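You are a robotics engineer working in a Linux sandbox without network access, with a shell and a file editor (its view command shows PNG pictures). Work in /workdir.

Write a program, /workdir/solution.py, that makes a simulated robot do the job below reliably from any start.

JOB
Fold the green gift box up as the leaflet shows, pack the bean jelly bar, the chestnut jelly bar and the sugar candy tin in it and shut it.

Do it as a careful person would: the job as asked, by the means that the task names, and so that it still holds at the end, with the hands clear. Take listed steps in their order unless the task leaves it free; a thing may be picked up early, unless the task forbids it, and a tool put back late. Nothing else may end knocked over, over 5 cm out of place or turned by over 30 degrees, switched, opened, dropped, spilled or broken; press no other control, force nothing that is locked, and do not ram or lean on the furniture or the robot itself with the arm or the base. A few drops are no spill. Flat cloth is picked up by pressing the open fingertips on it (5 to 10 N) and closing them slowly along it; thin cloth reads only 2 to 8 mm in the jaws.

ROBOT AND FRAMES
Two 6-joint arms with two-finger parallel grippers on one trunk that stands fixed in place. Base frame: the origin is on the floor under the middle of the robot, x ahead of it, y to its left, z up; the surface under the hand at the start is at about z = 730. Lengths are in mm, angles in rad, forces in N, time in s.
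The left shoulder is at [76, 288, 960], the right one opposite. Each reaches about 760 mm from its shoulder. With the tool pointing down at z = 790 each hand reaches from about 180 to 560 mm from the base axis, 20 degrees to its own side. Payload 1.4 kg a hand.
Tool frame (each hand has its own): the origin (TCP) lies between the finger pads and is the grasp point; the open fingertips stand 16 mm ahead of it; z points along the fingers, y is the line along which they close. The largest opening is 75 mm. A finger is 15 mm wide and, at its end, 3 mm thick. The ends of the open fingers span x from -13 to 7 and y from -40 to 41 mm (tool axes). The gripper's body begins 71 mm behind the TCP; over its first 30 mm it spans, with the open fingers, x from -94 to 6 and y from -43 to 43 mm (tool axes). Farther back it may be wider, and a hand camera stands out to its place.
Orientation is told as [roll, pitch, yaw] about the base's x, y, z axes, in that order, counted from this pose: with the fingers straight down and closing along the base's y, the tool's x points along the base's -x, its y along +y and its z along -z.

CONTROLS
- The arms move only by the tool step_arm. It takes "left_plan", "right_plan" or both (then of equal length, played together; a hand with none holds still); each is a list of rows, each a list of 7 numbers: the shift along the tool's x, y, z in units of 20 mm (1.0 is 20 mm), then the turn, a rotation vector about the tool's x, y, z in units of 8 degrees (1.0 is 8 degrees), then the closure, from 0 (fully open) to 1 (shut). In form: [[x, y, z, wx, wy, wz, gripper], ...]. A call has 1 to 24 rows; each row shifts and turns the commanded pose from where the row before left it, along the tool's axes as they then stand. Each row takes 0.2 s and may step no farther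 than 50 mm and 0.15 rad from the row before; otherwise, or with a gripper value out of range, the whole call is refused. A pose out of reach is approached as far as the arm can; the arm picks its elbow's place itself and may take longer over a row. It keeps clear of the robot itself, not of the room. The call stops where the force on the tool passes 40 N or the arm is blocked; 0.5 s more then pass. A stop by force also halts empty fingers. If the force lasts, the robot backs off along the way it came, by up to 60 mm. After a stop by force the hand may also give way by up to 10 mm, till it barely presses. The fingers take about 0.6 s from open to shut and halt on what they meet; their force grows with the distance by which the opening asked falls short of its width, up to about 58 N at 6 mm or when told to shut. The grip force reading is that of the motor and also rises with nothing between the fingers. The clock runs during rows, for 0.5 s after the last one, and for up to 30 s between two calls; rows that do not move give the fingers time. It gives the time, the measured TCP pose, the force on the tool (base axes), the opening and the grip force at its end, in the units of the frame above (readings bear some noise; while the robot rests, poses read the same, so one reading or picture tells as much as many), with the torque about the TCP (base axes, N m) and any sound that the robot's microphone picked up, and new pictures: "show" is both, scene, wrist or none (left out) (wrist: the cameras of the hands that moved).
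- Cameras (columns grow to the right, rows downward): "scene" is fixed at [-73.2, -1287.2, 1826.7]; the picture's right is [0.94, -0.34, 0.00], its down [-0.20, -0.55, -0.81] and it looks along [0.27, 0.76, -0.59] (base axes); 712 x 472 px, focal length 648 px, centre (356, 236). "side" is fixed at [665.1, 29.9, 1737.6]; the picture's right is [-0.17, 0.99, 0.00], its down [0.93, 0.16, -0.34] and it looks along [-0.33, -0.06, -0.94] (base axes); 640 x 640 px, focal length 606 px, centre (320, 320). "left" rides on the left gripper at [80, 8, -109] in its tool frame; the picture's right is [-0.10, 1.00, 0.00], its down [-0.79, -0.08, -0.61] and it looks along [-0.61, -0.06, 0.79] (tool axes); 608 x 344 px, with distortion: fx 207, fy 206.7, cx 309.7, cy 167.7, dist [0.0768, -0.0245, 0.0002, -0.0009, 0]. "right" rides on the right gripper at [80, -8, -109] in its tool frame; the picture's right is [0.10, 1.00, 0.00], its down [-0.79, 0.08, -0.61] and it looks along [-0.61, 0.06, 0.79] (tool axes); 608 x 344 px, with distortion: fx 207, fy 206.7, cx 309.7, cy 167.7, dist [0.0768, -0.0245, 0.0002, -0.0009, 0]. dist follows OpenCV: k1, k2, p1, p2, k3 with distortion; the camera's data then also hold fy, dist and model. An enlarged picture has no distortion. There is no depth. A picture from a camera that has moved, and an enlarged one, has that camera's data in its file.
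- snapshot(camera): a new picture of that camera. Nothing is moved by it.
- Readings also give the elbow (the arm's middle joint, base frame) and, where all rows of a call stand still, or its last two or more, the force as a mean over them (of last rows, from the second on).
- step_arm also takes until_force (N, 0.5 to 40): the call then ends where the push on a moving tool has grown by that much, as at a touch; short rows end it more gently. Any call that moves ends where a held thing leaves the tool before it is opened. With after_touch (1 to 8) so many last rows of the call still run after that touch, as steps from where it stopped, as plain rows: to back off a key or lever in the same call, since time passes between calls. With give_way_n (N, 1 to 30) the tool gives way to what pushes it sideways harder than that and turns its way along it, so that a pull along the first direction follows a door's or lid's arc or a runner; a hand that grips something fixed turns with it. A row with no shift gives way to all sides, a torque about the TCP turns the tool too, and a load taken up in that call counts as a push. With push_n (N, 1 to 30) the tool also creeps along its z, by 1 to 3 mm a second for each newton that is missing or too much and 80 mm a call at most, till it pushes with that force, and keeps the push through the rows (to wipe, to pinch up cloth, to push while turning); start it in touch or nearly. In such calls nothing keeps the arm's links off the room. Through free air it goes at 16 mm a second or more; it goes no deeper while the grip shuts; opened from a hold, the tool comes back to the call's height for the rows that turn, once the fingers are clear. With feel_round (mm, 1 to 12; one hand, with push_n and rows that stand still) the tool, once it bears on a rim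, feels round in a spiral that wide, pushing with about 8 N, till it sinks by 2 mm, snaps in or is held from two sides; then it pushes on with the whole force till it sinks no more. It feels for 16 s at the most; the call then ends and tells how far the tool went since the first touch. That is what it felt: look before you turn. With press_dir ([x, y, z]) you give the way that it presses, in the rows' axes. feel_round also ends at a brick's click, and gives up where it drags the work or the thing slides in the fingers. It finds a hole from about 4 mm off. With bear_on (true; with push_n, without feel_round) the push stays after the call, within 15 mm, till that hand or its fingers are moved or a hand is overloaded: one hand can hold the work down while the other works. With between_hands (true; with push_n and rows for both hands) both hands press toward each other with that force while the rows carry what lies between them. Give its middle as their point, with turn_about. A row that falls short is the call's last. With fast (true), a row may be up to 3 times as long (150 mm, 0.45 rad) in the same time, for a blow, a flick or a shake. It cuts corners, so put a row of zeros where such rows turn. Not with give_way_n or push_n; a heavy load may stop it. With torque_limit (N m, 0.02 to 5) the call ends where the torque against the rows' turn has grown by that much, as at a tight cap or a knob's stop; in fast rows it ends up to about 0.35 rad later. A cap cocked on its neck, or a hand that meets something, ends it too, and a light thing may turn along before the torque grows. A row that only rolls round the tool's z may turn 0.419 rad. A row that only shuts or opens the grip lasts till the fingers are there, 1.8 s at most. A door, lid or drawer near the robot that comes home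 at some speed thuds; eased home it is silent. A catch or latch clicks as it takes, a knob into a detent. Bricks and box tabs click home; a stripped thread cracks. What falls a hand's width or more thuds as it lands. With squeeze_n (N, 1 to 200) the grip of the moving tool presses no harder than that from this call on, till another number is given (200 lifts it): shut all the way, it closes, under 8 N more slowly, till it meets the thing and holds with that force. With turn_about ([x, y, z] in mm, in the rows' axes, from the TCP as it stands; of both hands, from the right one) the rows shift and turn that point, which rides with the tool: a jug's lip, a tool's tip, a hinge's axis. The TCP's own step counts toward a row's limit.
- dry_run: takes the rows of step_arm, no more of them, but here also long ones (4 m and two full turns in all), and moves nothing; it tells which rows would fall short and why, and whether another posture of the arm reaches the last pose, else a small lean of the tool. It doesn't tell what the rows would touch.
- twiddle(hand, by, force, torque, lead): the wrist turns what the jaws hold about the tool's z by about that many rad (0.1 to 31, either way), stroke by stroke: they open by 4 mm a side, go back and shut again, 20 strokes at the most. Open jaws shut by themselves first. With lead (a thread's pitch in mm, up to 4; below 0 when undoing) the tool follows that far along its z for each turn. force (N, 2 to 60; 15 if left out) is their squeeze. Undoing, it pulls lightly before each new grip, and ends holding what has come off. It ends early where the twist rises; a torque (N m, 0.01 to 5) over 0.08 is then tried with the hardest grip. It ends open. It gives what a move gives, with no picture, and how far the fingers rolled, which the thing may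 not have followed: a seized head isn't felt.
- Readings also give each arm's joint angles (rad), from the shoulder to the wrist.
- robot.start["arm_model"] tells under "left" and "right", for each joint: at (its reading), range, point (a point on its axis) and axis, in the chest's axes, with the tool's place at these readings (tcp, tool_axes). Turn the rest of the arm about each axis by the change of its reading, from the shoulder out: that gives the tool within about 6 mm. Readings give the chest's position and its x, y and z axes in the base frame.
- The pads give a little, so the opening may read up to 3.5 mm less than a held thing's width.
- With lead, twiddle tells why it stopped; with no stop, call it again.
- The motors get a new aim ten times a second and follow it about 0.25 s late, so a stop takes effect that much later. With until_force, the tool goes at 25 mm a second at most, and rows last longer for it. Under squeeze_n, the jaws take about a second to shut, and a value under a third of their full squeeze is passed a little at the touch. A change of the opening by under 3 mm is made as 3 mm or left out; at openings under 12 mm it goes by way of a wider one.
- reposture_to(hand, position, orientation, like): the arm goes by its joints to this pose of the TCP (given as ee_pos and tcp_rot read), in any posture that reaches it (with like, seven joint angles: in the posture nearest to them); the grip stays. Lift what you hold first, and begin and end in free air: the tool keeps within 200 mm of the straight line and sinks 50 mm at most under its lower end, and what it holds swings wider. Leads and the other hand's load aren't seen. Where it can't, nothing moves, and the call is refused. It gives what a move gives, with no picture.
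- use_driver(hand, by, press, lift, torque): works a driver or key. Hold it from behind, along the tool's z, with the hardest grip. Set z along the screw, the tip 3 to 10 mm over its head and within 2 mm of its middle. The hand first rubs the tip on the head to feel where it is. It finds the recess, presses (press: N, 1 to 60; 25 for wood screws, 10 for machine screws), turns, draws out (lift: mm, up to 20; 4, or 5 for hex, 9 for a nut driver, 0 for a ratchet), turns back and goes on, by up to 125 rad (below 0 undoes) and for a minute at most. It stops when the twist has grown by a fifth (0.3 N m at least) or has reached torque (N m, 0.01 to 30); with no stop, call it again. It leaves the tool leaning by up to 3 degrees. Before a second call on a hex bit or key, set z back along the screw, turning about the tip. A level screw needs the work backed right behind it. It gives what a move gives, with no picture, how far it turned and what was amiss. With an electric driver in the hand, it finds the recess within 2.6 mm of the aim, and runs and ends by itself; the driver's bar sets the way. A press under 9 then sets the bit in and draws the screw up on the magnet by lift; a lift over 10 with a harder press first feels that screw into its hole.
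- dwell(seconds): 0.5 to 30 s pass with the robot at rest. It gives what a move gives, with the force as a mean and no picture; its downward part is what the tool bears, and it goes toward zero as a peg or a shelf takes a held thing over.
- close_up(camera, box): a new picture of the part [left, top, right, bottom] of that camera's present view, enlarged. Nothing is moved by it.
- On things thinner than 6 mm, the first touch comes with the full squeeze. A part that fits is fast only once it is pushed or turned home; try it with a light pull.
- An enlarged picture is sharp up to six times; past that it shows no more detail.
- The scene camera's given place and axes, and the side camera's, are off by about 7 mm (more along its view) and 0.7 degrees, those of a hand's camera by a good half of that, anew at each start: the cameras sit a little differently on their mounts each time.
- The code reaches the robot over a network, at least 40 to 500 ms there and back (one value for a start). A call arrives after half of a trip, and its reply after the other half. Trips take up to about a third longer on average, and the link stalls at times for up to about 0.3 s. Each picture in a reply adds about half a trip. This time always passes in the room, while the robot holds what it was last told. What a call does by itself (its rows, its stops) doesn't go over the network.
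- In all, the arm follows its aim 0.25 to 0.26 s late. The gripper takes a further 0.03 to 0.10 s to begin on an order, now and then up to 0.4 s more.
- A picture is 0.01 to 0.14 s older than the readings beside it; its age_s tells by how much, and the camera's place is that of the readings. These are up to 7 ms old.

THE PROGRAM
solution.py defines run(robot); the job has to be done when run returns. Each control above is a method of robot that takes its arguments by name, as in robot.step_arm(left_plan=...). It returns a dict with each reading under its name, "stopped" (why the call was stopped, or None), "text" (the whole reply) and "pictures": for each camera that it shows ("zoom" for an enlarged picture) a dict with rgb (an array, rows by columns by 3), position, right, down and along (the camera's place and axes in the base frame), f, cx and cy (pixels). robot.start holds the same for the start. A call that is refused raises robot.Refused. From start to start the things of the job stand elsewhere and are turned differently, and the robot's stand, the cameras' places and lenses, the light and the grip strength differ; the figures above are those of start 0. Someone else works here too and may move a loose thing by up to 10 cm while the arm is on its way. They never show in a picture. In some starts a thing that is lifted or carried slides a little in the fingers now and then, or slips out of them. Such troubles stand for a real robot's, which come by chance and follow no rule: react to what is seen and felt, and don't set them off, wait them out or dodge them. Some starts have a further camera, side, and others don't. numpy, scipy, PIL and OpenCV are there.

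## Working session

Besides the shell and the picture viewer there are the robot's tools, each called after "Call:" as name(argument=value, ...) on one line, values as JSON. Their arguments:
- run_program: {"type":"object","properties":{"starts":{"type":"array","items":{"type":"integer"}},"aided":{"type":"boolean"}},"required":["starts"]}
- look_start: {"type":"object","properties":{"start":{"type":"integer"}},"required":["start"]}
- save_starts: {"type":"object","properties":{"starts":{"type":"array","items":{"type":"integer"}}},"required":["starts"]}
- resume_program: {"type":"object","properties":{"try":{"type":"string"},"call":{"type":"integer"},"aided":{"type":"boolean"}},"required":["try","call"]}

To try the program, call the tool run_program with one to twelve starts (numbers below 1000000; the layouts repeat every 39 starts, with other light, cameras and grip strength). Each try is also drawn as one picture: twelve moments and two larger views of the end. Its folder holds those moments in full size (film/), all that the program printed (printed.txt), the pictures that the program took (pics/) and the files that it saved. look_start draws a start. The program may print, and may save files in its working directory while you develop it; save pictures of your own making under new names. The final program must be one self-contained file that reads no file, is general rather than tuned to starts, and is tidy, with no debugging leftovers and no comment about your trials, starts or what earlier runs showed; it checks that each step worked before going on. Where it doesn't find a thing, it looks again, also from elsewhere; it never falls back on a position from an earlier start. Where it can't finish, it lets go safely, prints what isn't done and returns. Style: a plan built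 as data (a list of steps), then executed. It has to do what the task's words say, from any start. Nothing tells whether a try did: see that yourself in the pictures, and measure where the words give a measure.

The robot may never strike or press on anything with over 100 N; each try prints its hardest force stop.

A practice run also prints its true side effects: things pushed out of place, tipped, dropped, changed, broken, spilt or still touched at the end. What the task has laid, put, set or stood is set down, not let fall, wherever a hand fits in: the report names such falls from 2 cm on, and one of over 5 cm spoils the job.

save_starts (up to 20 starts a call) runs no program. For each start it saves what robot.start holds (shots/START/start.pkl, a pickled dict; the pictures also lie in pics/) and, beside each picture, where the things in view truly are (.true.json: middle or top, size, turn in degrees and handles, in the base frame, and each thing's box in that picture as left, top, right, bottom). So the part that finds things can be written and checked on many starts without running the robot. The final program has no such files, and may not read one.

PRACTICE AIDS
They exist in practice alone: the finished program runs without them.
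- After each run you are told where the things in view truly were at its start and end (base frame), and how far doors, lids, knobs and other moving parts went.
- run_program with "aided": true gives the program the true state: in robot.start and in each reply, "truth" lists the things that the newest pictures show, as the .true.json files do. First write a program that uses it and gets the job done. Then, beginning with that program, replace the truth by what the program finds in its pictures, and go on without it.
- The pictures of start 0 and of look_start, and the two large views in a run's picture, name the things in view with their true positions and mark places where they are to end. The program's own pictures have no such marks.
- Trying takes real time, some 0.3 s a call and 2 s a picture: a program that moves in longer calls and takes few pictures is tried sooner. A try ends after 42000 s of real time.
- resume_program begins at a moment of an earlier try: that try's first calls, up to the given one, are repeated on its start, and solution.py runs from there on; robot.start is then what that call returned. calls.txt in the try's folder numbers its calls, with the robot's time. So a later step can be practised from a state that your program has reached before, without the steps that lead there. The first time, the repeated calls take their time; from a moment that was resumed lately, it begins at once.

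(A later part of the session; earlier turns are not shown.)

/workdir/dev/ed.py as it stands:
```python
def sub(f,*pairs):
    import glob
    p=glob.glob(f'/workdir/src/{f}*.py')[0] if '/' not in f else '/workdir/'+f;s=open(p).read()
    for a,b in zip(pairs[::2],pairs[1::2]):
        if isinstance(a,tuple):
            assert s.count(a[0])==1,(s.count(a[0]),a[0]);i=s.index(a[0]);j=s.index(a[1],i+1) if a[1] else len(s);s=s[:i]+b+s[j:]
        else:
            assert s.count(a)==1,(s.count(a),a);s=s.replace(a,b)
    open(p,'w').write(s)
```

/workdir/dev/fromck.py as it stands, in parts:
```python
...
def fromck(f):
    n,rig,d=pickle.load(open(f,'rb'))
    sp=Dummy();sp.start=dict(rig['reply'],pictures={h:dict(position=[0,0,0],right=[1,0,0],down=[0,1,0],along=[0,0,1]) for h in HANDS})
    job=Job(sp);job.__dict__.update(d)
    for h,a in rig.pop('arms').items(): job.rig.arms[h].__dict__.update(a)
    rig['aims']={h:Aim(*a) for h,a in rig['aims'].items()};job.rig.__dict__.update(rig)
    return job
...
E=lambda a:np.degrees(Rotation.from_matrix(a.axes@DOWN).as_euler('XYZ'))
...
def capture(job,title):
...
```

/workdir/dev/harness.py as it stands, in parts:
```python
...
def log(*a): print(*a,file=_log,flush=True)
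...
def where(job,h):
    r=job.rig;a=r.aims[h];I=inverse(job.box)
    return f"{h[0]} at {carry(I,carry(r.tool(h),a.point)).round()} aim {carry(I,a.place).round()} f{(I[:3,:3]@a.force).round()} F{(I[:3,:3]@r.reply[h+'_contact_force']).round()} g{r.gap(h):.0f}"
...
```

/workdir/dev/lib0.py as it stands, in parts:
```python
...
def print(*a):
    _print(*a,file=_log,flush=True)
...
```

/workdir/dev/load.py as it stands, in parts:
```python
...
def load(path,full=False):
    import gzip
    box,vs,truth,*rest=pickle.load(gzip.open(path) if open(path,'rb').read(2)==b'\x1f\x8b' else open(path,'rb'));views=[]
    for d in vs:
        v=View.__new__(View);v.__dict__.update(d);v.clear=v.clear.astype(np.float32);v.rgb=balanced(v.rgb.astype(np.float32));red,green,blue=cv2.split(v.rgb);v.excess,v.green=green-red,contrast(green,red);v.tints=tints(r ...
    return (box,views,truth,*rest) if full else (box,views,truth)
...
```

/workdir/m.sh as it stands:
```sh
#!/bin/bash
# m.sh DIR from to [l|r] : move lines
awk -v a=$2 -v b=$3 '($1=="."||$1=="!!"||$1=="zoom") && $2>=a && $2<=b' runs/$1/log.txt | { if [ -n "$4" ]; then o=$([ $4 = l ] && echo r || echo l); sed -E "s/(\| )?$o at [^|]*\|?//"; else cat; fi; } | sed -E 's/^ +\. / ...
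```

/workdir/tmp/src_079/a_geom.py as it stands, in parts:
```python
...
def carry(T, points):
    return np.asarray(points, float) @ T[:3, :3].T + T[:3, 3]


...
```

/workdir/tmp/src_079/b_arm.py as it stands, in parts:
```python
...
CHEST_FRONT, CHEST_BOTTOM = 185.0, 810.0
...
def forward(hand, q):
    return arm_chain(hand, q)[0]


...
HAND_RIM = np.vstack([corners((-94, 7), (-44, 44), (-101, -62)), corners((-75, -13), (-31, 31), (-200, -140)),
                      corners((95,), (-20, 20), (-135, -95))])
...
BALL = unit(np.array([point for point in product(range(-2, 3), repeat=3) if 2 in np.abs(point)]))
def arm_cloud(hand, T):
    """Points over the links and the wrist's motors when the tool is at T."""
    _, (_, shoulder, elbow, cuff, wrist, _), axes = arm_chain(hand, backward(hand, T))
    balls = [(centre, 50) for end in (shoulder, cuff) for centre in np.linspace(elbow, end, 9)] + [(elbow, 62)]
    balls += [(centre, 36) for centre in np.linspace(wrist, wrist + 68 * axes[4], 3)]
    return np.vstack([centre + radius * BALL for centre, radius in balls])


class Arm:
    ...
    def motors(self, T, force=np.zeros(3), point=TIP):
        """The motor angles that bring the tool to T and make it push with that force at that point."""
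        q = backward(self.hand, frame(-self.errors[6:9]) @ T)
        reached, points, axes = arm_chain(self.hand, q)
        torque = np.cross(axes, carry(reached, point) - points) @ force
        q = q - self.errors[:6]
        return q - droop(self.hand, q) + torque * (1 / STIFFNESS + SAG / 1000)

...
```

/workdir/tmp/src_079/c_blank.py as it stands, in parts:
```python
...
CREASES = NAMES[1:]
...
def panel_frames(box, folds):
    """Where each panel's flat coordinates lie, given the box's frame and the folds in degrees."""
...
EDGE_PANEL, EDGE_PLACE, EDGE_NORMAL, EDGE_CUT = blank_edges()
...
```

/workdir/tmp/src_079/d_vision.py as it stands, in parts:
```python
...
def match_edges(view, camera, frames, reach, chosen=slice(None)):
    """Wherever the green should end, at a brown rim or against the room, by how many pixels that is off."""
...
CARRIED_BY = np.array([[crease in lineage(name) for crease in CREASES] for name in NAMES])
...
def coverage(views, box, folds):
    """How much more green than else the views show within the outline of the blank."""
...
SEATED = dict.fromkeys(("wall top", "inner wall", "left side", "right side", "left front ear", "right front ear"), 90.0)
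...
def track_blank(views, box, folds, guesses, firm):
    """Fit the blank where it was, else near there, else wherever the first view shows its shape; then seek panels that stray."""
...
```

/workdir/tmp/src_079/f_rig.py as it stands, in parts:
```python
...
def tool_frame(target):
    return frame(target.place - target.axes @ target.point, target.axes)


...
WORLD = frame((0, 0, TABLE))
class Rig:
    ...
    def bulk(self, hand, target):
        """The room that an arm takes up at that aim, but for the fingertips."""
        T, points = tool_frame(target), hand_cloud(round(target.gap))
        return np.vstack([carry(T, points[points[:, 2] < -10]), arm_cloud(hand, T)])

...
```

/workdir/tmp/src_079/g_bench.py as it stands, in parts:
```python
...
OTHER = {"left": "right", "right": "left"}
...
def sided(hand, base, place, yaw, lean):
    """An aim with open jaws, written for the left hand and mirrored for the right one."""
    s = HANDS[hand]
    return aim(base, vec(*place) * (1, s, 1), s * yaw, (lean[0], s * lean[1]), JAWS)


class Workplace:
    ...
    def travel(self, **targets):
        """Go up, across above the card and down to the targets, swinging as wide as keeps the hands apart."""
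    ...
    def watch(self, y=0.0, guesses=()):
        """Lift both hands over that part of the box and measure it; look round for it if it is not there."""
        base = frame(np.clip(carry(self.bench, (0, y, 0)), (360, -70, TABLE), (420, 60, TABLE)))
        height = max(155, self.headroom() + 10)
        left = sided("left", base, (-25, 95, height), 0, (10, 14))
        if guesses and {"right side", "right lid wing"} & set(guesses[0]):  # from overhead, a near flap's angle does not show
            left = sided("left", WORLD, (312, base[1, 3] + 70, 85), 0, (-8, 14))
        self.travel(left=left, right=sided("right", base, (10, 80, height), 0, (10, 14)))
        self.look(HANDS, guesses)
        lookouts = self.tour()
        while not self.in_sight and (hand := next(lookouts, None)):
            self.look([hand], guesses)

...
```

```bash
cd /workdir && python3 -c "
import cv2
im=cv2.imread('runs/079_start10/look_344.jpg');cv2.imwrite('tmp/a.png',im)"; cat dev/ev.py dev/ev2.py dev/cmp.py; sed -n '/^class View/,/^def coverage/p' src/d_vision.py
```

```text
# ev.py DIR [from to]: re-run the tracker along a run's saved looks, print angle errors
exec(open('/workdir/dev/load.py').read())
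SHORT={'left side':'LS','right side':'RS','left front ear':'LFE','right front ear':'RFE','left back ear':'LBE','right back ear':'RBE','front wall':'FW','wall top':'WT','inner wall':'IW','back wall':'BW','lid':'LID','lid flap':'FLAP','left lid wing':'LW','right lid wing':'RW'}
def drawn(views,fit):
    ims=[];fr=panel_frames(fit.box,fit.folds)
    for v,c in zip(views,fit.cameras):
        im=cv2.resize(np.clip(v.rgb*1.25,0,255).astype(np.uint8),None,fx=2,fy=2,interpolation=cv2.INTER_CUBIC);e=match_edges(v,c,fr,3)
        for q,o in zip(v.project(e.point),e.found&(abs(e.offset)<1.2)): cv2.circle(im,tuple(np.round(q*2+.5).astype(int)),1,(255,255,0) if o else (255,0,0),-1)
        ims.append(im[:560,200:1016])
    return ims
if __name__=='__main__':
    d=sys.argv[1];lo,hi=(list(map(int,sys.argv[2:]))+[0,9999][len(sys.argv)-2:])[:2]
    folds=None;ims=[]
    for f in sorted(glob.glob(f'runs/{d}/v_*.pkl')):
        n=int(f[-7:-4])
        if not lo<=n<=hi: continue
        box,views,truth,f0,guesses=load(f,True)
        if guesses and list(guesses[0])==['back wall']: guesses=[{'back wall':a,'lid':b} for a in range(0,60,4) for b in range(0,40,4)]
        if f0['front wall']>78: f0.update(SEATED)
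        t0=time.time();fit=track_blank(views,box,folds or f0,guesses,SEATED if (folds or f0)['front wall']>78 else ());folds=fit.folds
        if folds['front wall']>78: folds.update(SEATED)
        tr={k:truth['green gift box '+k]['now'] for k in CREASES if 'green gift box '+k in truth};b=truth['green gift box']
        print(n,f'{fit.hits.sum()}/{fit.misses.sum()} {time.time()-t0:.1f}s',(fit.box[:2,3]-b['centre'][:2]).round(1),' '.join(f'{SHORT[k]}{folds[k]:.0f}({a:.0f})' for k,a in tr.items() if abs(a-folds[k])>3.5))
        ims+=drawn(views,fit)
    mont(ims[-4:],2)
# ev2.py TAG DIR...: tracker on each saved look (with the run's own prior), errors to tmp/ev_TAG.txt
exec(open('/workdir/dev/ev.py').read().split("if __name__")[0])
cv2.setNumThreads(1)
out=open(f'tmp/ev_{sys.argv[1]}.txt','w')
for d in sys.argv[2:]:
    for f in sorted(glob.glob(f'runs/{d}/v_*.pkl')):
        n=int(f[-7:-4]);box,views,truth,f0,guesses=load(f,True)
        if guesses and guesses[0]=={'back wall':90,'lid':90}: guesses=CLOSED
        firm=SEATED if f0['wall top']==90 else ()
        t0=time.time();fit=track_blank(views,box,f0,guesses,firm);folds=fit.folds
        tr={k:truth['green gift box '+k]['now'] for k in CREASES if 'green gift box '+k in truth and k not in firm};b=truth['green gift box']
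        print(d[4:],n,f'{fit.hits.sum()}/{fit.misses.sum()} {time.time()-t0:.1f}s',(fit.box[:2,3]-b['centre'][:2]).round(0),' '.join(f'{SHORT[k]}{folds[k]:.0f}({a:.0f})' for k,a in tr.items() if abs(a-folds[k])>4.5),file=out,flush=True)
import re,sys
A,B=(open(f'tmp/ev_{t}.txt').read().splitlines() for t in sys.argv[1:3]);th=int(sys.argv[3]) if len(sys.argv)>3 else 7
def errs(l): return {k:(int(a),int(b)) for k,a,b in re.findall(r'([A-Z]+)(-?\d+)\((-?\d+)\)',l) if abs(int(a)-int(b))>=th}
f=lambda e:' '.join(f'{k}{a}({b})' for k,(a,b) in e.items())
sa=sb=0
for a,b in zip(A,B):
    ea,eb=errs(a),errs(b);sa+=len(ea);sb+=len(eb)
    if ea or eb: print(*a.split()[:3],f(ea),'=' if ea==eb else '=> '+b.split()[2]+' '+f(eb))
print(sa,sb,[max(float(l.split()[3][:-1]) for l in X) for X in (A,B)])
class View:
    """A picture freed of distortion, with its camera's frame and the part of it that shows the room."""

    def __init__(self, picture):
        rgb = picture["rgb"]
        self.focal = vec(picture["f"], picture.get("fy") or picture["f"])
        self.centre = vec(picture["cx"], picture["cy"])
        self.camera = camera_frame(picture)
        self.clear = np.ones(rgb.shape[:2], np.float32)
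        if picture.get("dist") is not None:
            K = np.vstack([np.c_[np.diag(self.focal), self.centre], [0, 0, 1]])
            maps = cv2.initUndistortRectifyMap(K, vec(*picture["dist"]), None, K, rgb.shape[1::-1], cv2.CV_32FC1)
            rgb, self.clear = (cv2.remap(image, *maps, cv2.INTER_LINEAR) for image in (rgb, self.clear))
        self.clear = cv2.erode(self.clear, np.ones((5, 5), np.uint8), borderValue=0)
        self.rgb = balanced(cv2.GaussianBlur(rgb.astype(np.float32), (0, 0), 0.7))
        red, green, blue = cv2.split(self.rgb)
        self.excess, self.green = green - red, contrast(green, red)
        self.tints = tints(red, green, blue)
        self.doubt = vec(0.7, 0.7, 0.7, 0.003, 0.003, 0.003)

    @cached_property
    def card(self):
        """1 where the picture has the card's green, -1 where it has not, 0 where it is masked."""
        return np.where(self.green > 0.13, 1, -1).astype(np.float32) * self.clear

    def project(self, points):
        return points[..., :2] / np.maximum(points[..., 2:], 5) * self.focal + self.centre

    def pixels(self, points):
        return self.project(carry(inverse(self.camera), points))

    def rays(self, pixels):
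        return np.c_[(pixels - self.centre) / self.focal, np.ones(len(pixels))]

    def hide(self, piece, margin):
        """Mask a convex thing, given by its corners in the base frame."""
        points = carry(inverse(self.camera), piece)
        if points[:, 2].max() > 5:
            hull = cv2.convexHull(self.project(points).astype(np.int32))
            cv2.fillConvexPoly(self.clear, hull, 0)
            cv2.polylines(self.clear, [hull], True, 0, 2 * margin)


def sample(image, pixels):
    grid = pixels.astype(np.float32).reshape(len(pixels), -1, 2)
    values = cv2.remap(image, grid[..., 0], grid[..., 1], cv2.INTER_LINEAR)
    return values.reshape(pixels.shape[:-1] + image.shape[2:])


def card_depth(frames, rays):
    """The depth of the nearest green face along each ray; frames are in camera axes."""
    depth = np.full(len(rays), np.inf)
    for name, T in frames.items():
        eye, directions = inverse(T)[:3, 3], rays @ T[:3, :3]
        reach = ((CARD if eye[2] > CARD / 2 else 0) - eye[2]) / (directions[:, 2] + 1e-12)
        hit = (reach > 0) & inside(PANELS[name][3], eye[:2] + reach[:, None] * directions[:, :2])
        depth = np.where(hit, np.minimum(depth, reach), depth)
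    return depth


Edges = namedtuple("Edges", "panel point normal offset found")


def match_edges(view, camera, frames, reach, chosen=slice(None)):
    """Wherever the green should end, at a brown rim or against the room, by how many pixels that is off."""
    frames = {name: inverse(camera) @ T for name, T in frames.items()}
    index = np.arange(len(EDGE_PANEL))[chosen].repeat(2)
    panel, cut = EDGE_PANEL[index], EDGE_CUT[index]
    stack, parent = np.array([frames[name] for name in NAMES])[[panel, PARENTS[panel]], :3]
    across, outward = stack[:, :, 2], np.einsum("nij,nj->ni", stack[:, :, :2], EDGE_NORMAL[index])
    middle = np.einsum("nij,nj->ni", stack[:, :, :2], EDGE_PLACE[index]) + across * CARD / 2 + stack[:, :, 3]
    aside = unit(np.cross(np.cross(outward, across), middle)) * np.resize((1, -1), (len(index), 1))
    rim = np.sign(dot(outward, middle)) * dot(across, aside)
    point = middle + CARD / 2 * np.where(cut[:, None], np.sign(rim)[:, None] * across, aside)
    pixel, normal = view.project(point), unit(aside[:, :2] / view.focal)
    rays = np.vstack([view.rays(pixel + shift * normal) for shift in (-3, 1, 3.5)])
    before, here, beyond = card_depth(frames, rays).reshape(3, -1) - point[:, 2]
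    rimmed = cut & (dot(outward, middle) < 0) & (np.abs(rim) * CARD * view.focal[0] > 1.5 * point[:, 2])
    grazing = np.minimum(*(np.abs(dot(axis, unit(middle))) for axis in (across, parent[:, :, 2]))) < 0.15
    shows = ((point[:, 2] > 20) & np.isfinite(before) & (here > -2) & (cut | ~grazing)
             & (np.minimum(sample(view.clear, pixel - 3 * normal), sample(view.clear, pixel + 3 * normal)) > 0.99)
             & (np.isinf(np.minimum(here, beyond)) | rimmed & (np.maximum(before, beyond) > 8)))
    steps = np.arange(-reach - 2, reach + 2.1, 0.5)
    line = pixel[:, None] + steps[:, None] * normal[:, None]
    excess, green, clear = (sample(image, line) for image in (view.excess, view.green, view.clear))
    drop = excess[:, 2:-6] - excess[:, 6:-2]
    ends = ((green[:, :-8] > 0.13) & (np.minimum(green[:, 6:-2], green[:, 8:]) < 0.65 * green[:, :-8])
            & (drop > 3) & (np.minimum(clear[:, :-8], clear[:, 8:]) > 0.99))
    ends = ends[:, 1:-1] & (drop[:, 1:-1] >= np.maximum(drop[:, :-2], drop[:, 2:]))
    steps = steps[5:-5]
    rows, best = np.arange(len(ends)), np.where(ends, np.abs(steps), np.inf).argmin(1)
    a, b, c = (drop[rows, best + k] for k in range(3))
    offset = steps[best] + 0.25 * (a - c) / np.minimum(a - 2 * b + c, -1e-6)
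    return Edges(*(values[shows] for values in (panel, point, normal, offset, ends[rows, best])))


CARRIED_BY = np.array([[crease in lineage(name) for crease in CREASES] for name in NAMES])
Fit = namedtuple("Fit", "box folds cameras weights hits misses")


def fit_blank(views, box, folds, box_doubt, fold_doubt, reaches):
    """Fit the box's place, its folds and small camera errors to the edges in the views."""
    doubt = np.concatenate([box_doubt, np.radians(fold_doubt)] + [view.doubt for view in views])
    change = np.zeros(len(doubt))

    def state():
        moved = frame(box[:3, 3] + change[:3], turn(change[3:6]) @ box[:3, :3])
        bent = {name: folds[name] + np.degrees(d) for name, d in zip(CREASES, change[6:20])}
        return moved, bent, [view.camera @ frame(d[:3], turn(d[3:]))
                             for view, d in zip(views, change[20:].reshape(-1, 6))]

    for reach in reaches:
        moved, bent, cameras = state()
        frames = panel_frames(moved, bent)
        pivots = np.array([carry(frames[name], PANELS[name][1]) for name in CREASES])
        axes = np.array([frames[name][:3, :3] @ PANELS[name][2] for name in CREASES])
        matches = [match_edges(view, camera, frames, reach) for view, camera in zip(views, cameras)]
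        blocks = []
        for k, (view, camera, edges) in enumerate(zip(views, cameras, matches)):
            point = edges.point[edges.found]
            slope = edges.normal[edges.found] * view.focal / point[:, 2:]
            slope = np.c_[slope, -(slope * point[:, :2]).sum(1) / point[:, 2]]
            place, pull = carry(camera, point), slope @ camera[:3, :3].T
            block = np.zeros((len(point), len(change)))
            block[:, :6] = np.c_[pull, np.cross(place - moved[:3, 3], pull)]
            block[:, 6:20] = ((np.cross(axes, place[:, None] - pivots) * pull[:, None]).sum(2)
                              * CARRIED_BY[edges.panel[edges.found]])
            block[:, 20 + 6 * k:26 + 6 * k] = -np.c_[slope, np.cross(point, slope)]
            blocks.append(block)
        J, offset = np.vstack(blocks), np.concatenate([edges.offset[edges.found] for edges in matches])
        step, scale = np.zeros(len(change)), max(0.5, reach / 5)
        for spread in (4 * scale, 2 * scale, scale, scale):
            weight = 0.1 / (spread ** 2 + (offset - J @ step) ** 2)
            weights = J.T @ (J * weight[:, None])
            step = np.linalg.solve(weights + np.diag(doubt ** -2), J.T @ (weight * offset) - change / doubt ** 2)
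        change += step
    panel = np.concatenate([edges.panel for edges in matches])
    close = np.concatenate([edges.found & (np.abs(edges.offset) < 1.2) for edges in matches])
    hits, misses = (np.bincount(panel[which], minlength=len(NAMES)) for which in (close, ~close))
    return Fit(*state(), weights, hits, misses)


def coverage(views, box, folds):
```

View /workdir/tmp/a.png

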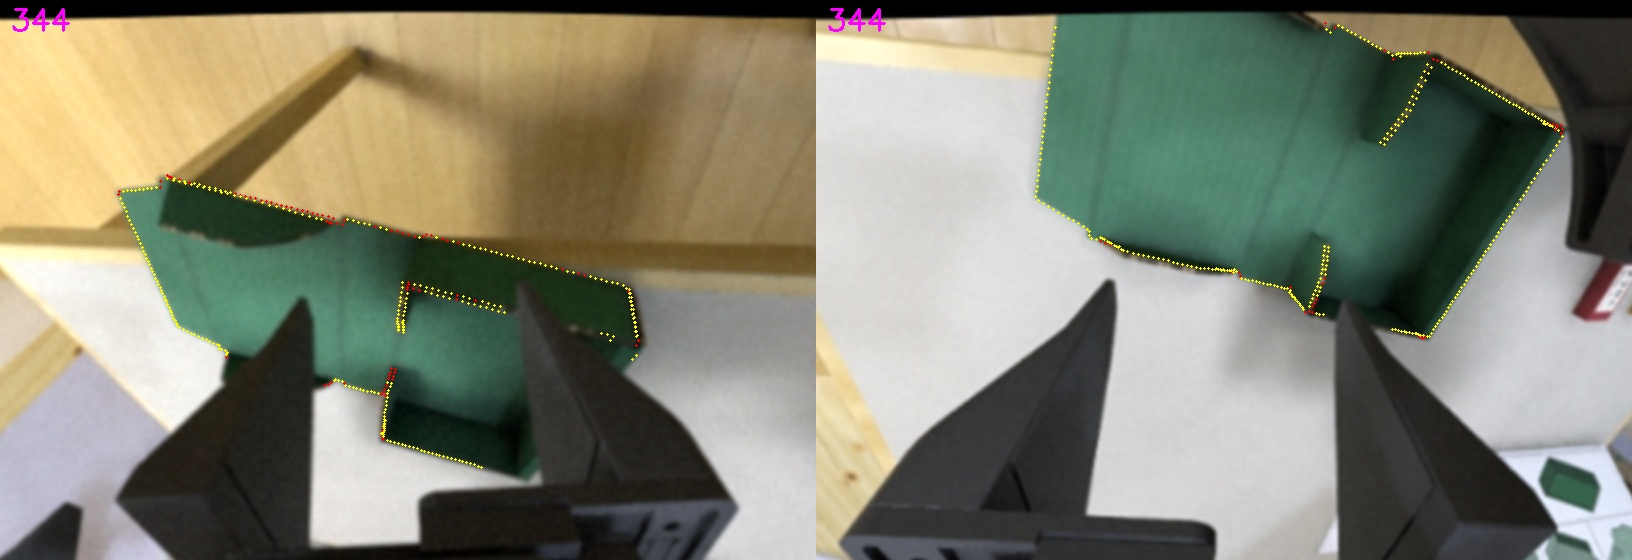

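```bash
cd /workdir && cat dev/load.py | head -30; cat > dev/t3.py <<'EOF'
exec(open('/workdir/dev/ev.py').read().split("if __name__")[0])
for f,name in [('079_start10/v_344',"right lid wing"),('079_start2/v_%03d'%int(sys.argv[1]),"back wall")][:1]:
    box,views,truth,f0,guesses=load(f'runs/{f}.pkl',True)
    fit=track_blank(views,box,f0,guesses,SEATED)
    chosen=CARRIED_BY[:,[CREASES.index(name)]].any(1)[EDGE_PANEL]
    for a in range(36,117,4):
        bent={**fit.folds,name:a};ms=[match_edges(v,v.camera,panel_frames(fit.box,bent),4,chosen) for v in views]
        print(a,round(coverage(views,fit.box,bent),1),[(int(m.found.sum()),int((~m.found).sum()),round(np.where(m.found,1-abs(m.offset)/2,-1.5).sum())) for m in ms])
    v=views[0];im=np.hstack([np.clip(v.rgb[70:140,130:290]*2,0,255),np.dstack([np.clip(v.green[70:140,130:290]*600,0,255)]*3)]).astype(np.uint8)
    cv2.imwrite('tmp/a.png',cv2.resize(im,None,fx=4,fy=4,interpolation=cv2.INTER_NEAREST)[...,::-1])
EOF
python3 dev/t3.py 0
```

```text
import pickle,glob,os,sys,time
os.chdir('/workdir')
exec(''.join(open(f).read() for f in sorted(glob.glob('/workdir/src/[a-y]_*.py'))))
np.set_printoptions(precision=1,suppress=True,linewidth=200)
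log=print
def load(path,full=False):
    import gzip
    box,vs,truth,*rest=pickle.load(gzip.open(path) if open(path,'rb').read(2)==b'\x1f\x8b' else open(path,'rb'));views=[]
    for d in vs:
        v=View.__new__(View);v.__dict__.update(d);v.clear=v.clear.astype(np.float32);v.rgb=balanced(v.rgb.astype(np.float32));red,green,blue=cv2.split(v.rgb);v.excess,v.green=green-red,contrast(green,red);v.tints=tints(red,green,blue);views.append(v)
    return (box,views,truth,*rest) if full else (box,views,truth)
def mont(ims,c,name='tmp/a.png'):
    ims=[np.clip(i,0,255).astype(np.uint8) for i in ims]
    while len(ims)%c: ims.append(ims[0]*0)
    cv2.imwrite(name,np.vstack([np.hstack(ims[i:i+c]) for i in range(0,len(ims),c)])[...,::-1])
STARTS=[0,2,3,4,5,7,9,10,11,13,16,18]
def shot(d,n):
    import json
    k=[int(l.split()[0]) for l in open(f'runs/{d}/calls.txt') if 'snapshot' in l or 'close_up' in l].index(n)
    f=[f for f in sorted(glob.glob(f'runs/{d}/pics/*.png')) if '/000_' not in f][k];hand=f[:-4].split('_')[-1];p=json.load(open(f[:-4]+'.json'));p['rgb']=cv2.imread(f)[...,::-1].copy()
    arm=Arm.__new__(Arm);arm.__dict__.update(pickle.load(open(sorted(glob.glob(f'runs/{d}/ck_*'))[-1],'rb'))[1]['arms'][hand])
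    v=View(p);v.hand,v.joints=hand,backward(hand,v.camera@inverse(arm.read_mount));v.camera=arm.tool(v.joints)@arm.mount()
    for piece in hand_pieces(75): v.hide(carry(arm.tool(v.joints),piece),3)
    return v
36 1593.7 [(0, 35, -52), (0, 2, -3)]
40 1601.3 [(2, 31, -48), (0, 2, -3)]
44 1608.5 [(3, 28, -42), (0, 2, -3)]
48 1614.6 [(25, 6, -15), (0, 2, -3)]
52 1622.5 [(26, 9, 4), (0, 2, -3)]
56 1625.1 [(30, 6, -6), (0, 2, -3)]
60 1624.9 [(14, 37, -55), (0, 2, -3)]
64 1625.2 [(9, 53, -77), (0, 3, -4)]
68 1625.2 [(8, 53, -78), (0, 3, -4)]
72 1625.1 [(4, 57, -87), (0, 2, -3)]
76 1625.1 [(4, 54, -84), (0, 2, -3)]
80 1625.2 [(3, 55, -84), (0, 3, -4)]
84 1625.3 [(6, 52, -80), (2, 1, -3)]
88 1625.6 [(7, 50, -75), (5, 0, -2)]
92 1625.7 [(21, 36, -56), (7, 0, 2)]
96 1626.2 [(37, 20, -27), (8, 0, 3)]
100 1626.9 [(37, 20, -13), (10, 0, 3)]
104 1627.1 [(38, 19, -14), (9, 2, -4)]
108 1627.1 [(9, 18, -26), (3, 12, -20)]
112 1627.1 [(7, 15, -22), (2, 23, -34)]
116 1627.1 [(0, 0, 0), (2, 26, -39)]
```

View /workdir/tmp/a.png

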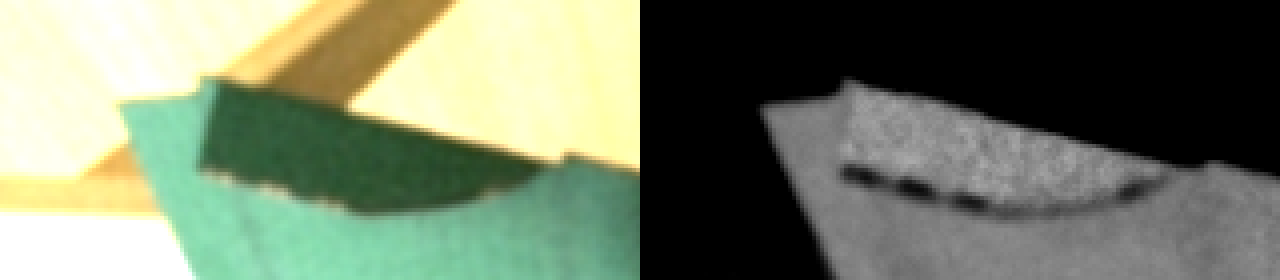

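```bash
cd /workdir && python3 - <<'EOF'
exec(open('dev/ed.py').read())
sub('g','''        left = sided("left", base, (-25, 95, height), 0, (10, 14))
''','''        left = (-25, 95, height), 0, (10, 14)
''','''            left = sided("left", WORLD, (312, base[1, 3] + 70, 85), 0, (-8, 14))
        self.travel(left=left, right''','''            base[0, 3], left = 340, ((-28, 70, 85), 0, (-8, 14))
        self.travel(left=sided("left", base, *left), right''')
EOF
for s in 11 2; do grep -m1 ' table' runs/079_start$s/log.txt | sed 's/array//g'; done; grep '!!' runs/079_start11/log.txt | sed -n '1,8p' | cut -c1-230; grep '!!' runs/079_start2/log.txt | sed -n '1,2p;12p' | cut -c1-230;./m.sh 079_start11 137 180 | grep -v '!!';  ./m.sh 079_start2 125 138 | grep -v '!!'; ./s.py 079_start11 90 215 | sed 's/!![^|]*//'; ./s.py 079_start2 64 125 | sed 's/!![^|]*//'
```

```text
  table 150.0 -450.0 leaflet (([524., 212.]), 0) box [311. -98.] 18 stations [([351.,  76.]), ([409.2,  92. ]), ([418.,  92.])] [([415., 213.]), ([216., 100.]), ([ 245., -331.])]
  table 154.0 -294.0 leaflet (([532., 344.]), 4) box [266.  88.] -22 stations [([351.,  76.]), ([418.,  92.]), ([418.,  92.])] [([240., 276.]), ([362., 347.]), ([ 247., -149.])]
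   !! 137 right hand out of reach, approached as far as the arm can: row 18 (row 18: the arm would meet the robot's body; short by 5.0 mm and 0.035 rad)
   !! 139 stopped (right hand): the arm was blocked (hand on the robot's body); the commanded pose is now the measured one
   !! 140 right hand out of reach, approached as far as the arm can: row 4 (row 4: the arm would meet the robot's body; short by 13.0 mm and 0.035 rad)
   !! 149 right hand out of reach, approached as far as the arm can: row 18 (row 18: joint 4 at its end (1 is at the shoulder); short by 4.0 mm and 0.017 rad)
   !! 168 left hand out of reach, approached as far as the arm can: row 10 (row 10: the arm would meet the robot's body; short by 4.0 mm and 0.017 rad)
   !! 170 left hand out of reach, approached as far as the arm can: row 1 (row 1: the arm would meet the robot's body; short by 4.0 mm and 0.017 rad)
   !! 171 left hand out of reach, approached as far as the arm can: row 3 (row 3: the arm would meet the robot's body; short by 3.0 mm and 0.017 rad)
   !! 172 left hand out of reach, approached as far as the arm can: row 2 (row 2: the arm would meet the robot's body; short by 3.0 mm and 0.017 rad)
   !! 127 left hand out of reach, approached as far as the arm can: row 9 (row 9: the arm would meet the robot's body; short by 9.0 mm and 0.035 rad)
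   !! 129 left hand out of reach, approached as far as the arm can: row 1 (row 1: the arm would meet the robot's body; short by 4.0 mm and 0.017 rad)
   !! 219 left hand out of reach, approached as far as the arm can: row 8 (row 8: the arm would meet the robot's body; short by 6.0 mm and 0.017 rad)
140 r at [28 -105 26] aim [25 -103 3] f[0 0 -14] F[0 1 1] g0
141 l at [-25 82 21] aim [-25 83 20] f[0 0 0] F[1 1 1] g3 | r at [28 -105 26] aim [25 -103 3] f[0 0 -14] F[1 1 0] g0
143 l at [-26 8 152] aim [-25 0 146] f[0 0 0] F[-1 3 -1] g3 | r at [27 -105 27] aim [25 -103 3] f[0 0 -14] F[1 0 3] g0
145 l at [-26 80 35] aim [-25 81 34] f[0 0 0] F[-1 -1 1] g3 | r at [27 -105 27] aim [25 -103 3] f[0 0 -14] F[1 1 1] g0
147 l at [-26 78 74] aim [-25 77 74] f[0 0 0] F[-1 0 -1] g30 | r at [27 -105 27] aim [25 -103 3] f[0 0 -14] F[1 0 1] g0
148 r at [-7 -40 103] aim [25 -103 17] f[0 0 0] F[-1 0 -3] g0
155 r at [28 -106 4] aim [25 -103 3] f[0 0 -14] F[1 -1 19] g0
156 l at [-25 82 20] aim [-25 83 20] f[0 0 0] F[2 0 2] g2 | r at [28 -107 4] aim [25 -103 3] f[0 0 -14] F[1 0 19] g0
158 l at [-21 6 151] aim [-25 0 146] f[0 0 0] F[-2 1 0] g2 | r at [27 -107 6] aim [25 -103 3] f[0 0 -14] F[3 -2 21] g0
160 l at [-27 79 34] aim [-25 81 35] f[0 0 0] F[-3 -2 1] g2 | r at [27 -107 4] aim [25 -103 3] f[0 0 -14] F[1 -1 17] g0
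162 l at [-26 77 74] aim [-25 77 74] f[0 0 0] F[0 0 -1] g30 | r at [27 -107 4] aim [25 -103 3] f[0 0 -14] F[1 -1 18] g0
163 r at [23 -104 18] aim [25 -103 17] f[0 0 0] F[0 0 0] g0
168 l at [-31 -7 -2] aim [-25 0 3] f[0 0 -18] F[0 -1 18] g0
169 r at [25 -125 6] aim [25 -125 3] f[0 0 -2] F[-1 2 8] g66 | l at [-31 -7 -2] aim [-25 0 3] f[0 0 -18] F[1 1 18] g0
170 r at [25 -125 6] aim [25 -114 19] f[0 3 1] F[2 -4 3] g66 | l at [-31 -7 -2] aim [-25 0 3] f[0 -2 -18] F[0 0 16] g0
171 r at [25 -124 5] aim [25 -114 19] f[0 4 1] F[2 -4 9] g63 | l at [-31 -6 -2] aim [-25 0 3] f[0 -2 -18] F[0 1 17] g0
172 r at [25 -124 5] aim [25 -114 19] f[0 5 2] F[4 -6 12] g63 | l at [-31 -6 -2] aim [-25 0 3] f[0 -3 -18] F[2 0 17] g0
173 r at [25 -124 5] aim [25 -114 19] f[0 5 2] F[5 -7 16] g63 | l at [-31 -6 -2] aim [-25 0 3] f[0 -3 -18] F[1 0 16] g0
174 r at [25 -123 5] aim [25 -114 19] f[0 6 2] F[7 -10 18] g63 | l at [-31 -6 -2] aim [-25 0 3] f[0 -3 -18] F[1 0 17] g0
175 r at [24 -122 5] aim [25 -114 19] f[0 6 2] F[6 -14 24] g62 | l at [-31 -6 -2] aim [-25 0 3] f[0 -4 -18] F[0 0 17] g0
176 r at [22 -122 8] aim [25 -114 19] f[0 7 2] F[8 -16 29] g64 | l at [-31 -6 -2] aim [-25 0 3] f[0 -4 -18] F[-1 0 18] g0
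179 l at [-60 -30 43] aim [-34 0 70] f[0 0 0] F[0 -1 -1] g10 | r at [3 -13 92] aim [21 -49 70] f[0 0 0] F[-2 3 -2] g73
127 l at [-30 -3 0] aim [-25 0 3] f[0 0 -18] F[1 0 16] g0
128 r at [27 -127 5] aim [25 -125 3] f[0 0 -2] F[-1 1 8] g63 | l at [-30 -3 0] aim [-25 0 3] f[0 0 -18] F[1 0 15] g0
129 r at [25 -121 7] aim [25 -114 19] f[0 3 1] F[-1 0 0] g63 | l at [-30 -3 0] aim [-25 0 3] f[0 -2 -18] F[0 1 16] g0
130 r at [26 -121 5] aim [25 -113 20] f[0 4 1] F[3 -5 7] g63 | l at [-30 -3 0] aim [-25 0 3] f[0 -2 -18] F[-1 0 16] g0
131 r at [25 -120 5] aim [25 -114 19] f[0 5 2] F[3 -4 11] g63 | l at [-30 -3 0] aim [-25 0 3] f[0 -2 -18] F[1 0 16] g0
132 r at [25 -120 5] aim [25 -114 19] f[0 5 2] F[5 -7 15] g63 | l at [-30 -3 0] aim [-25 0 3] f[0 -3 -18] F[0 1 15] g0
133 r at [25 -120 4] aim [25 -114 19] f[0 6 2] F[7 -10 19] g63 | l at [-30 -2 0] aim [-25 0 3] f[0 -3 -18] F[0 1 16] g0
134 r at [25 -119 4] aim [25 -114 19] f[0 6 2] F[9 -11 23] g64 | l at [-30 -2 0] aim [-25 0 3] f[0 -3 -18] F[1 1 16] g0
135 r at [24 -119 5] aim [25 -114 19] f[0 7 2] F[8 -15 28] g64 | l at [-30 -2 0] aim [-25 0 3] f[0 -4 -18] F[-1 -1 16] g0
138 l at [-56 -24 44] aim [-33 4 70] f[0 0 0] F[0 0 -1] g10 | r at [5 -15 95] aim [22 -57 70] f[0 0 0] F[-1 0 0] g74
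079_start11 
loosen left side @91 |101 538/7 [347 73] -72 LS11
fold left side @101 |111 540/8 [347 75] -72 LS20
fold left side @111 |136 530/8 [349 78] -71 LS84
loosen right side @136 |153 480/12 [347 77] -71 RS5
loosen right side @153 |166 459/16 [348 78] -71 RS16 RW20
fold right side @166 |185 459/9 [353 99] -66 RS44
lay @185 |193 543/12 [352 79] -73
fold right side @193 |218 625/63 [353 79] -73 RS86 RFE-10 RBE-9
079_start2 
lay @64 |72 530/5 [323 76] -61
lay @72 |80 535/9 [346 78] -71
loosen left side @80 |90 525/7 [346 78] -71 LS11
fold left side @90 |112 511/10 [347 80] -71 LS84
loosen right side @112 |125 457/14 [346 81] -71 RS17 RW20
fold right side @125 |144 476/12 [365 105] -67 RS30
```

```bash
cd /workdir && awk '$4!="dry_run"{k++; if((k>=136&&k<=141)||(k>=166&&k<=179)) printf "%d:%.1f ",k,$2-p; p=$2}' runs/079_start11/calls.txt; echo; grep -h 'out of reach' runs/07[3-9]*/log.txt | sed -E 's/^ +!! [0-9]+ //; s/out of reach, approached as far as the arm can//; s/[0-9]+(\.[0-9]+)?/N/g' | sort | uniq -c | sort -rn | head; grep -c 'out of reach' runs/07[5-9]*/log.txt | grep -v ':0'; grep -n 'def leaflet_gap' -B6 -A12 src/e_scene.py; grep -m1 -h ' table' runs/07[3-9]*/log.txt | sed -E 's/array//g; s/box.*stations//; s/\] \[\(.*//' | sort -u -k2,2 -k5,6
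```

```text
136:0.2 137:6.9 138:0.8 139:0.8 140:1.4 141:9.2 166:0.1 167:6.5 168:2.7 169:2.2 170:0.8 171:1.8 172:1.1 173:1.0 174:1.1 175:1.1 176:1.5 177:1.1 178:1.5 179:3.1 
     22 left hand : row N (row N: the arm would meet the robot's body; short by N mm and N rad)
     10 right hand : row N (row N: the arm would meet the robot's body; short by N mm and N rad)
      2 right hand : row N (row N: the arm would meet the other arm; short by N mm and N rad)
      2    HALT N a pose was out of reach
      1 right hand : row N (row N: joint N at its end (N is at the shoulder); short by N mm and N rad)
      1 left hand : row N (row N: the arm would meet the other arm; short by N mm and N rad)
runs/075_start6/log.txt:1
runs/076_start14/log.txt:2
runs/076_start15/log.txt:1
runs/079_start11/log.txt:14
runs/079_start2/log.txt:12
102-        scores = sum(sample((view.green > 0.13) * view.clear, view.pixels(points)) @ signs for view in views)
103-        options.append((scores.max(), frame(feet[scores.argmax()], rz(yaw))))
104-    score, foot = max(options, key=lambda option: option[0])
105-    return foot if score > 14 else None
106-
107-
108:def leaflet_gap(foot, points):
109-    """How far these points keep from the leaflet's easel."""
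110-    if foot is None:
111-        return np.inf
112-    x, y, z = carry(inverse(foot), points).T
113-    return np.max([z * SLOPE[0] - x * SLOPE[2], np.abs(y) - 215, z - 275], 0).min()
114-
115-
116-def map_cells(points):
117-    cells = np.round((points[:, :2] - (MAP_X[0, 0], MAP_Y[0, 0])) / CELL).astype(int)
118-    return tuple(np.clip(cells, 0, np.subtract(MAP_X.shape, 1)).T)
119-
120-
  table 130.0 -302.0 leaflet (([532., 356.]), 0)  [([381.6,  11. ]), ([413.6,  92. ]), ([418.,  92.])
  table 134.0 -298.0 leaflet (([460., 380.]), -4)  [([372.9, -37.8]), ([418.,  92.]), ([383.,  77.])
  table 150.0 -450.0 leaflet (([524., 212.]), 0)  [([351.,  76.]), ([409.2,  92. ]), ([418.,  92.])
  table 150.0 -354.0 leaflet (([548., 320.]), -4)  [([386. , -37.8]), ([418.,  92.]), ([418.,  92.])
  table 154.0 -294.0 leaflet (([532., 344.]), 4)  [([351.,  76.]), ([418.,  92.]), ([418.,  92.])
  table 186.0 -350.0 leaflet (([588., 332.]), 4)  [([386.,  76.]), ([418.,  92.]), ([418.,  92.])
  table 190.0 -350.0 leaflet (([588., 320.]), 0)  [([386.,  76.]), ([418.,  92.]), ([418.,  92.])
  table 190.0 -302.0 leaflet (([596., 368.]), 0)  [([386.,  76.]), ([418.,  92.]), ([418.,  92.])
  table 194.0 -250.0 leaflet (([564., 416.]), 4)  [([386.,  76.]), ([418.,  92.]), ([418.,  92.])
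  table 194.0 -246.0 leaflet (([588., 416.]), 8)  [([386.,  76.]), ([418.,  92.]), ([418.,  92.])
  table 202.0 -450.0 leaflet (([596., 212.]), -4)  [([386.,  76.]), ([418.,  92.]), ([418.,  92.])
  table 210.0 -302.0 leaflet (([612., 356.]), 0)  [([386.,  76.]), ([418.,  92.]), ([418.,  92.])
  table 210.0 -246.0 leaflet (([620., 428.]), 0)  [([386.,  76.]), ([418.,  92.]), ([418.,  92.])
  table 230.0 -302.0 leaflet (([644., 368.]), 0)  [([386.,  76.]), ([418.,  92.]), ([418.,  92.])
  table 242.0 -350.0 leaflet (([596., 296.]), 0)  [([386.,  76.]), ([418.,  92.]), ([418.,  92.])
  table 246.0 -298.0 leaflet (([652., 356.]), 0)  [([386.,  76.]), ([418.,  92.]), ([418.,  92.])
  table 266.0 -446.0 leaflet (([636., 200.]), 8)  [([396.,  76.]), ([422.,  92.]), ([422.,  92.])
  table 294.0 -250.0 leaflet (([676., 380.]), -4)  [([386.7,  76. ]), ([418.,  92.]), ([418.,  92.])
  table 302.0 -306.0 leaflet (([692., 380.]), 0)  [([388.1,  76. ]), ([418.,  92.]), ([418.,  92.])
  table 350.0 -246.0 leaflet (([740., 428.]), 0)  [([409.3,  76. ]), ([418.,  92.]), ([418.,  92.])
  table 358.0 -298.0 leaflet False  [([414.8,  76. ]), ([425.2,  92. ]), ([425.2,  92. ])
```

```bash
cd /workdir && cat > dev/t4.py <<'EOF'
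exec(open('/workdir/dev/fromck.py').read())
import re
def info(rig,h,a):
    o=[]
    for T in (tool_frame(a),forward(h,rig.motors(h,a))):
        rim=carry(T,HAND_RIM);c=np.maximum(rim[:,0]-CHEST_FRONT,CHEST_BOTTOM-rim[:,2]);k=c.argmin();P=rig.bulk(h,a._replace(place=carry(T,a.point),axes=T[:3,:3]));P=P[np.abs(P[:,1])<200];j=P[:,0].argmin()
        o.append(f"rim{HAND_RIM[k]}at{rim[k]} minx{P[j]}")
    return ' | '.join(o)
for d,n,t in [('079_start11',136,'loosen the right side'),('079_start11',153,'loosen the right side'),('079_start11',166,'fold the right side'),('079_start11',193,'fold the right side'),('079_start2',112,'loosen the right side'),('079_start2',125,'fold the right side'),('079_start2',217,'loosen the front wall'),('076_start14',0,'loosen the right side'),('076_start14',0,'loosen the right lid wing'),('075_start6',0,'loosen the right side'),('075_start6',0,'loosen the right lid wing')]:
    L=open(f'runs/{d}/log.txt').read()
    if not n:
        m=re.search('> '+t+r' @(\d+)',L)
        if not m: continue
        n=int(m[1])
    job=fromck(f'runs/{d}/ck_{n:03d}.pkl');g=capture(job,t);h=OTHER[g['hand']];pin=g['pins'][0]
    blk=re.search(f'> {t} @{n}.*?\n>',L,re.S)[0]
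    print(d[9:],n,h,E(pin),'short' if 'out of reach' in blk else 'ok',re.findall(r'dry.*',blk),info(job.rig,h,pin))
EOF
python3 dev/t4.py; grep 'out of reach' runs/076_start14/log.txt runs/075_start6/log.txt | cut -c1-220
```

```text
11 136 right [ 42. -18.  37.] short [] rim[ -13.   31. -200.]at[188. -85. 911.] minx[  80. -196. 1073.] | rim[ -13.   31. -200.]at[ 180. -102.  885.] minx[  88. -188. 1066.]
11 153 right [40.  9. 87.] ok [] rim[  7.  44. -62.]at[226. -34. 799.] minx[  88. -198. 1071.] | rim[-94.  44. -62.]at[217.  18. 816.] minx[  94. -197. 1037.]
11 166 left [-31. -19.  25.] short [] rim[  95.   20. -135.]at[205. 141. 841.] minx[ 181.  195. 1186.] | rim[  95.   20. -135.]at[165. 158. 819.] minx[166. 156. 812.]
11 193 left [-30. -10.  -3.] ok [] rim[  95.  -20. -135.]at[232. 155. 858.] minx[ 187.  191. 1182.] | rim[  95.  -20. -135.]at[203. 169. 833.] minx[ 183.  196. 1172.]
2 112 right [40.  9. 87.] ok [] rim[  7.  44. -62.]at[225. -30. 799.] minx[  87. -197. 1070.] | rim[   7.   44. -101.]at[216. -94. 803.] minx[  95. -197. 1037.]
2 125 left [-31. -19.  25.] short [] rim[  95.   20. -135.]at[203. 144. 841.] minx[ 180.  197. 1187.] | rim[  95.   20. -135.]at[161. 154. 824.] minx[162. 152. 817.]
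2 217 left [-42. -18.  23.] short [] rim[  95.   20. -135.]at[188. 210. 832.] minx[193. 200. 820.] | rim[  95.   20. -135.]at[163. 208. 820.] minx[168. 200. 806.]
14 126 right [ 20. -10. -58.] short [] rim[  95.  -20. -135.]at[204.  48. 888.] minx[  90. -198. 1070.] | rim[  95.  -20. -135.]at[168.  20. 835.] minx[  93. -196. 1038.]
14 286 right [ 31. -19.  65.] short [] rim[  95.   20. -135.]at[ 185. -180.  803.] minx[  92. -182. 1202.] | rim[ -13.   31. -200.]at[ 174. -144.  904.] minx[  90. -193. 1106.]
6 118 right [ 20. -10. -58.] ok [] rim[  95.  -20. -135.]at[210.  47. 888.] minx[  92. -198. 1069.] | rim[  95.  -20. -135.]at[176.  32. 838.] minx[  91. -196. 1039.]
6 264 right [ 31. -19.  65.] short [] rim[  95.   20. -135.]at[ 186. -178.  803.] minx[  92. -181. 1202.] | rim[ -13.   31. -200.]at[ 166. -136.  905.] minx[  84. -196. 1138.]
runs/076_start14/log.txt:   !! 128 right hand out of reach, approached as far as the arm can: row 9 (row 9: the arm would meet the robot's body; short by 5.0 mm and 0.017 rad)
runs/076_start14/log.txt:   !! 288 right hand out of reach, approached as far as the arm can: row 9 (row 9: the arm would meet the robot's body; short by 4.0 mm and 0.017 rad)
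runs/075_start6/log.txt:   !! 266 right hand out of reach, approached as far as the arm can: row 8 (row 8: the arm would meet the robot's body; short by 6.0 mm and 0.017 rad)
```

```bash
cd /workdir && grep -h 'hand out of reach' runs/0[0-9]*/log.txt runs/*/printed.txt 2>/dev/null | sed -E 's/^ +!! [0-9]* ?//; s/out of reach, approached as far as the arm can//; s/(left|right)/X/; s/[0-9]+(\.[0-9]+)?/N/g' | cut -c1-150 | sort | uniq -c | sort -rn | head -12; python3 - <<'EOF'
import re,glob
for f in sorted(glob.glob('/workdir/runs/0*/log.txt')):
    for m in re.finditer(r'!! (\d+) \w+ hand out of reach[^:]*: row ([\d, ]+)\((.*)',open(f).read()):
        if ',' in m[2]: print(f[14:-8],m[1],m[2],m[3][:60])
EOF
cat > dev/t4.py <<'EOF'
exec(open('/workdir/dev/fromck.py').read())
import re
def info(rig,h,a):
    o=[]
    for T in (tool_frame(a),forward(h,rig.motors(h,a))):
        W=arm_cloud(h,T)[-3*len(BALL):];j=W[:,0].argmin();o.append(f"{W[j]}")
    return ' | '.join(o)
for d,n,t in [('079_start11',136,'loosen the right side'),('079_start11',153,'loosen the right side'),('079_start2',112,'loosen the right side'),('076_start14',126,'loosen the right side'),('076_start14',286,'loosen the right lid wing'),('075_start6',118,'loosen the right side'),('075_start6',264,'loosen the right lid wing')]:
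    job=fromck(f'runs/{d}/ck_{n:03d}.pkl');g=capture(job,t);h=OTHER[g['hand']];pin=g['pins'][0]
    print(d[9:],n,h,E(pin),info(job.rig,h,pin))
EOF
python3 dev/t4.py
```

```text
     62 X hand : row N (row N: the arm would meet the other arm; short by N mm and N rad)
     39 X hand : row N (row N: the arm would meet the robot's body; short by N mm and N rad)
     30 X hand : row N (row N: joint N at its end (N is at the shoulder); short by N mm and N rad)
      2 X hand : row N (row N: the arm can't take that pose from this posture; short by N mm and N rad)
11 136 right [ 42. -18.  37.] [204. -78. 893.] | [192. -98. 857.]
11 153 right [40.  9. 87.] [253. -59. 903.] | [244. -73. 871.]
2 112 right [40.  9. 87.] [252. -55. 903.] | [243. -75. 869.]
14 126 right [ 20. -10. -58.] [252. -69. 894.] | [223. -88. 862.]
14 286 right [ 31. -19.  65.] [ 211. -107.  910.] | [ 184. -123.  882.]
6 118 right [ 20. -10. -58.] [257. -70. 894.] | [222. -83. 867.]
6 264 right [ 31. -19.  65.] [ 212. -105.  910.] | [ 179. -117.  889.]
```

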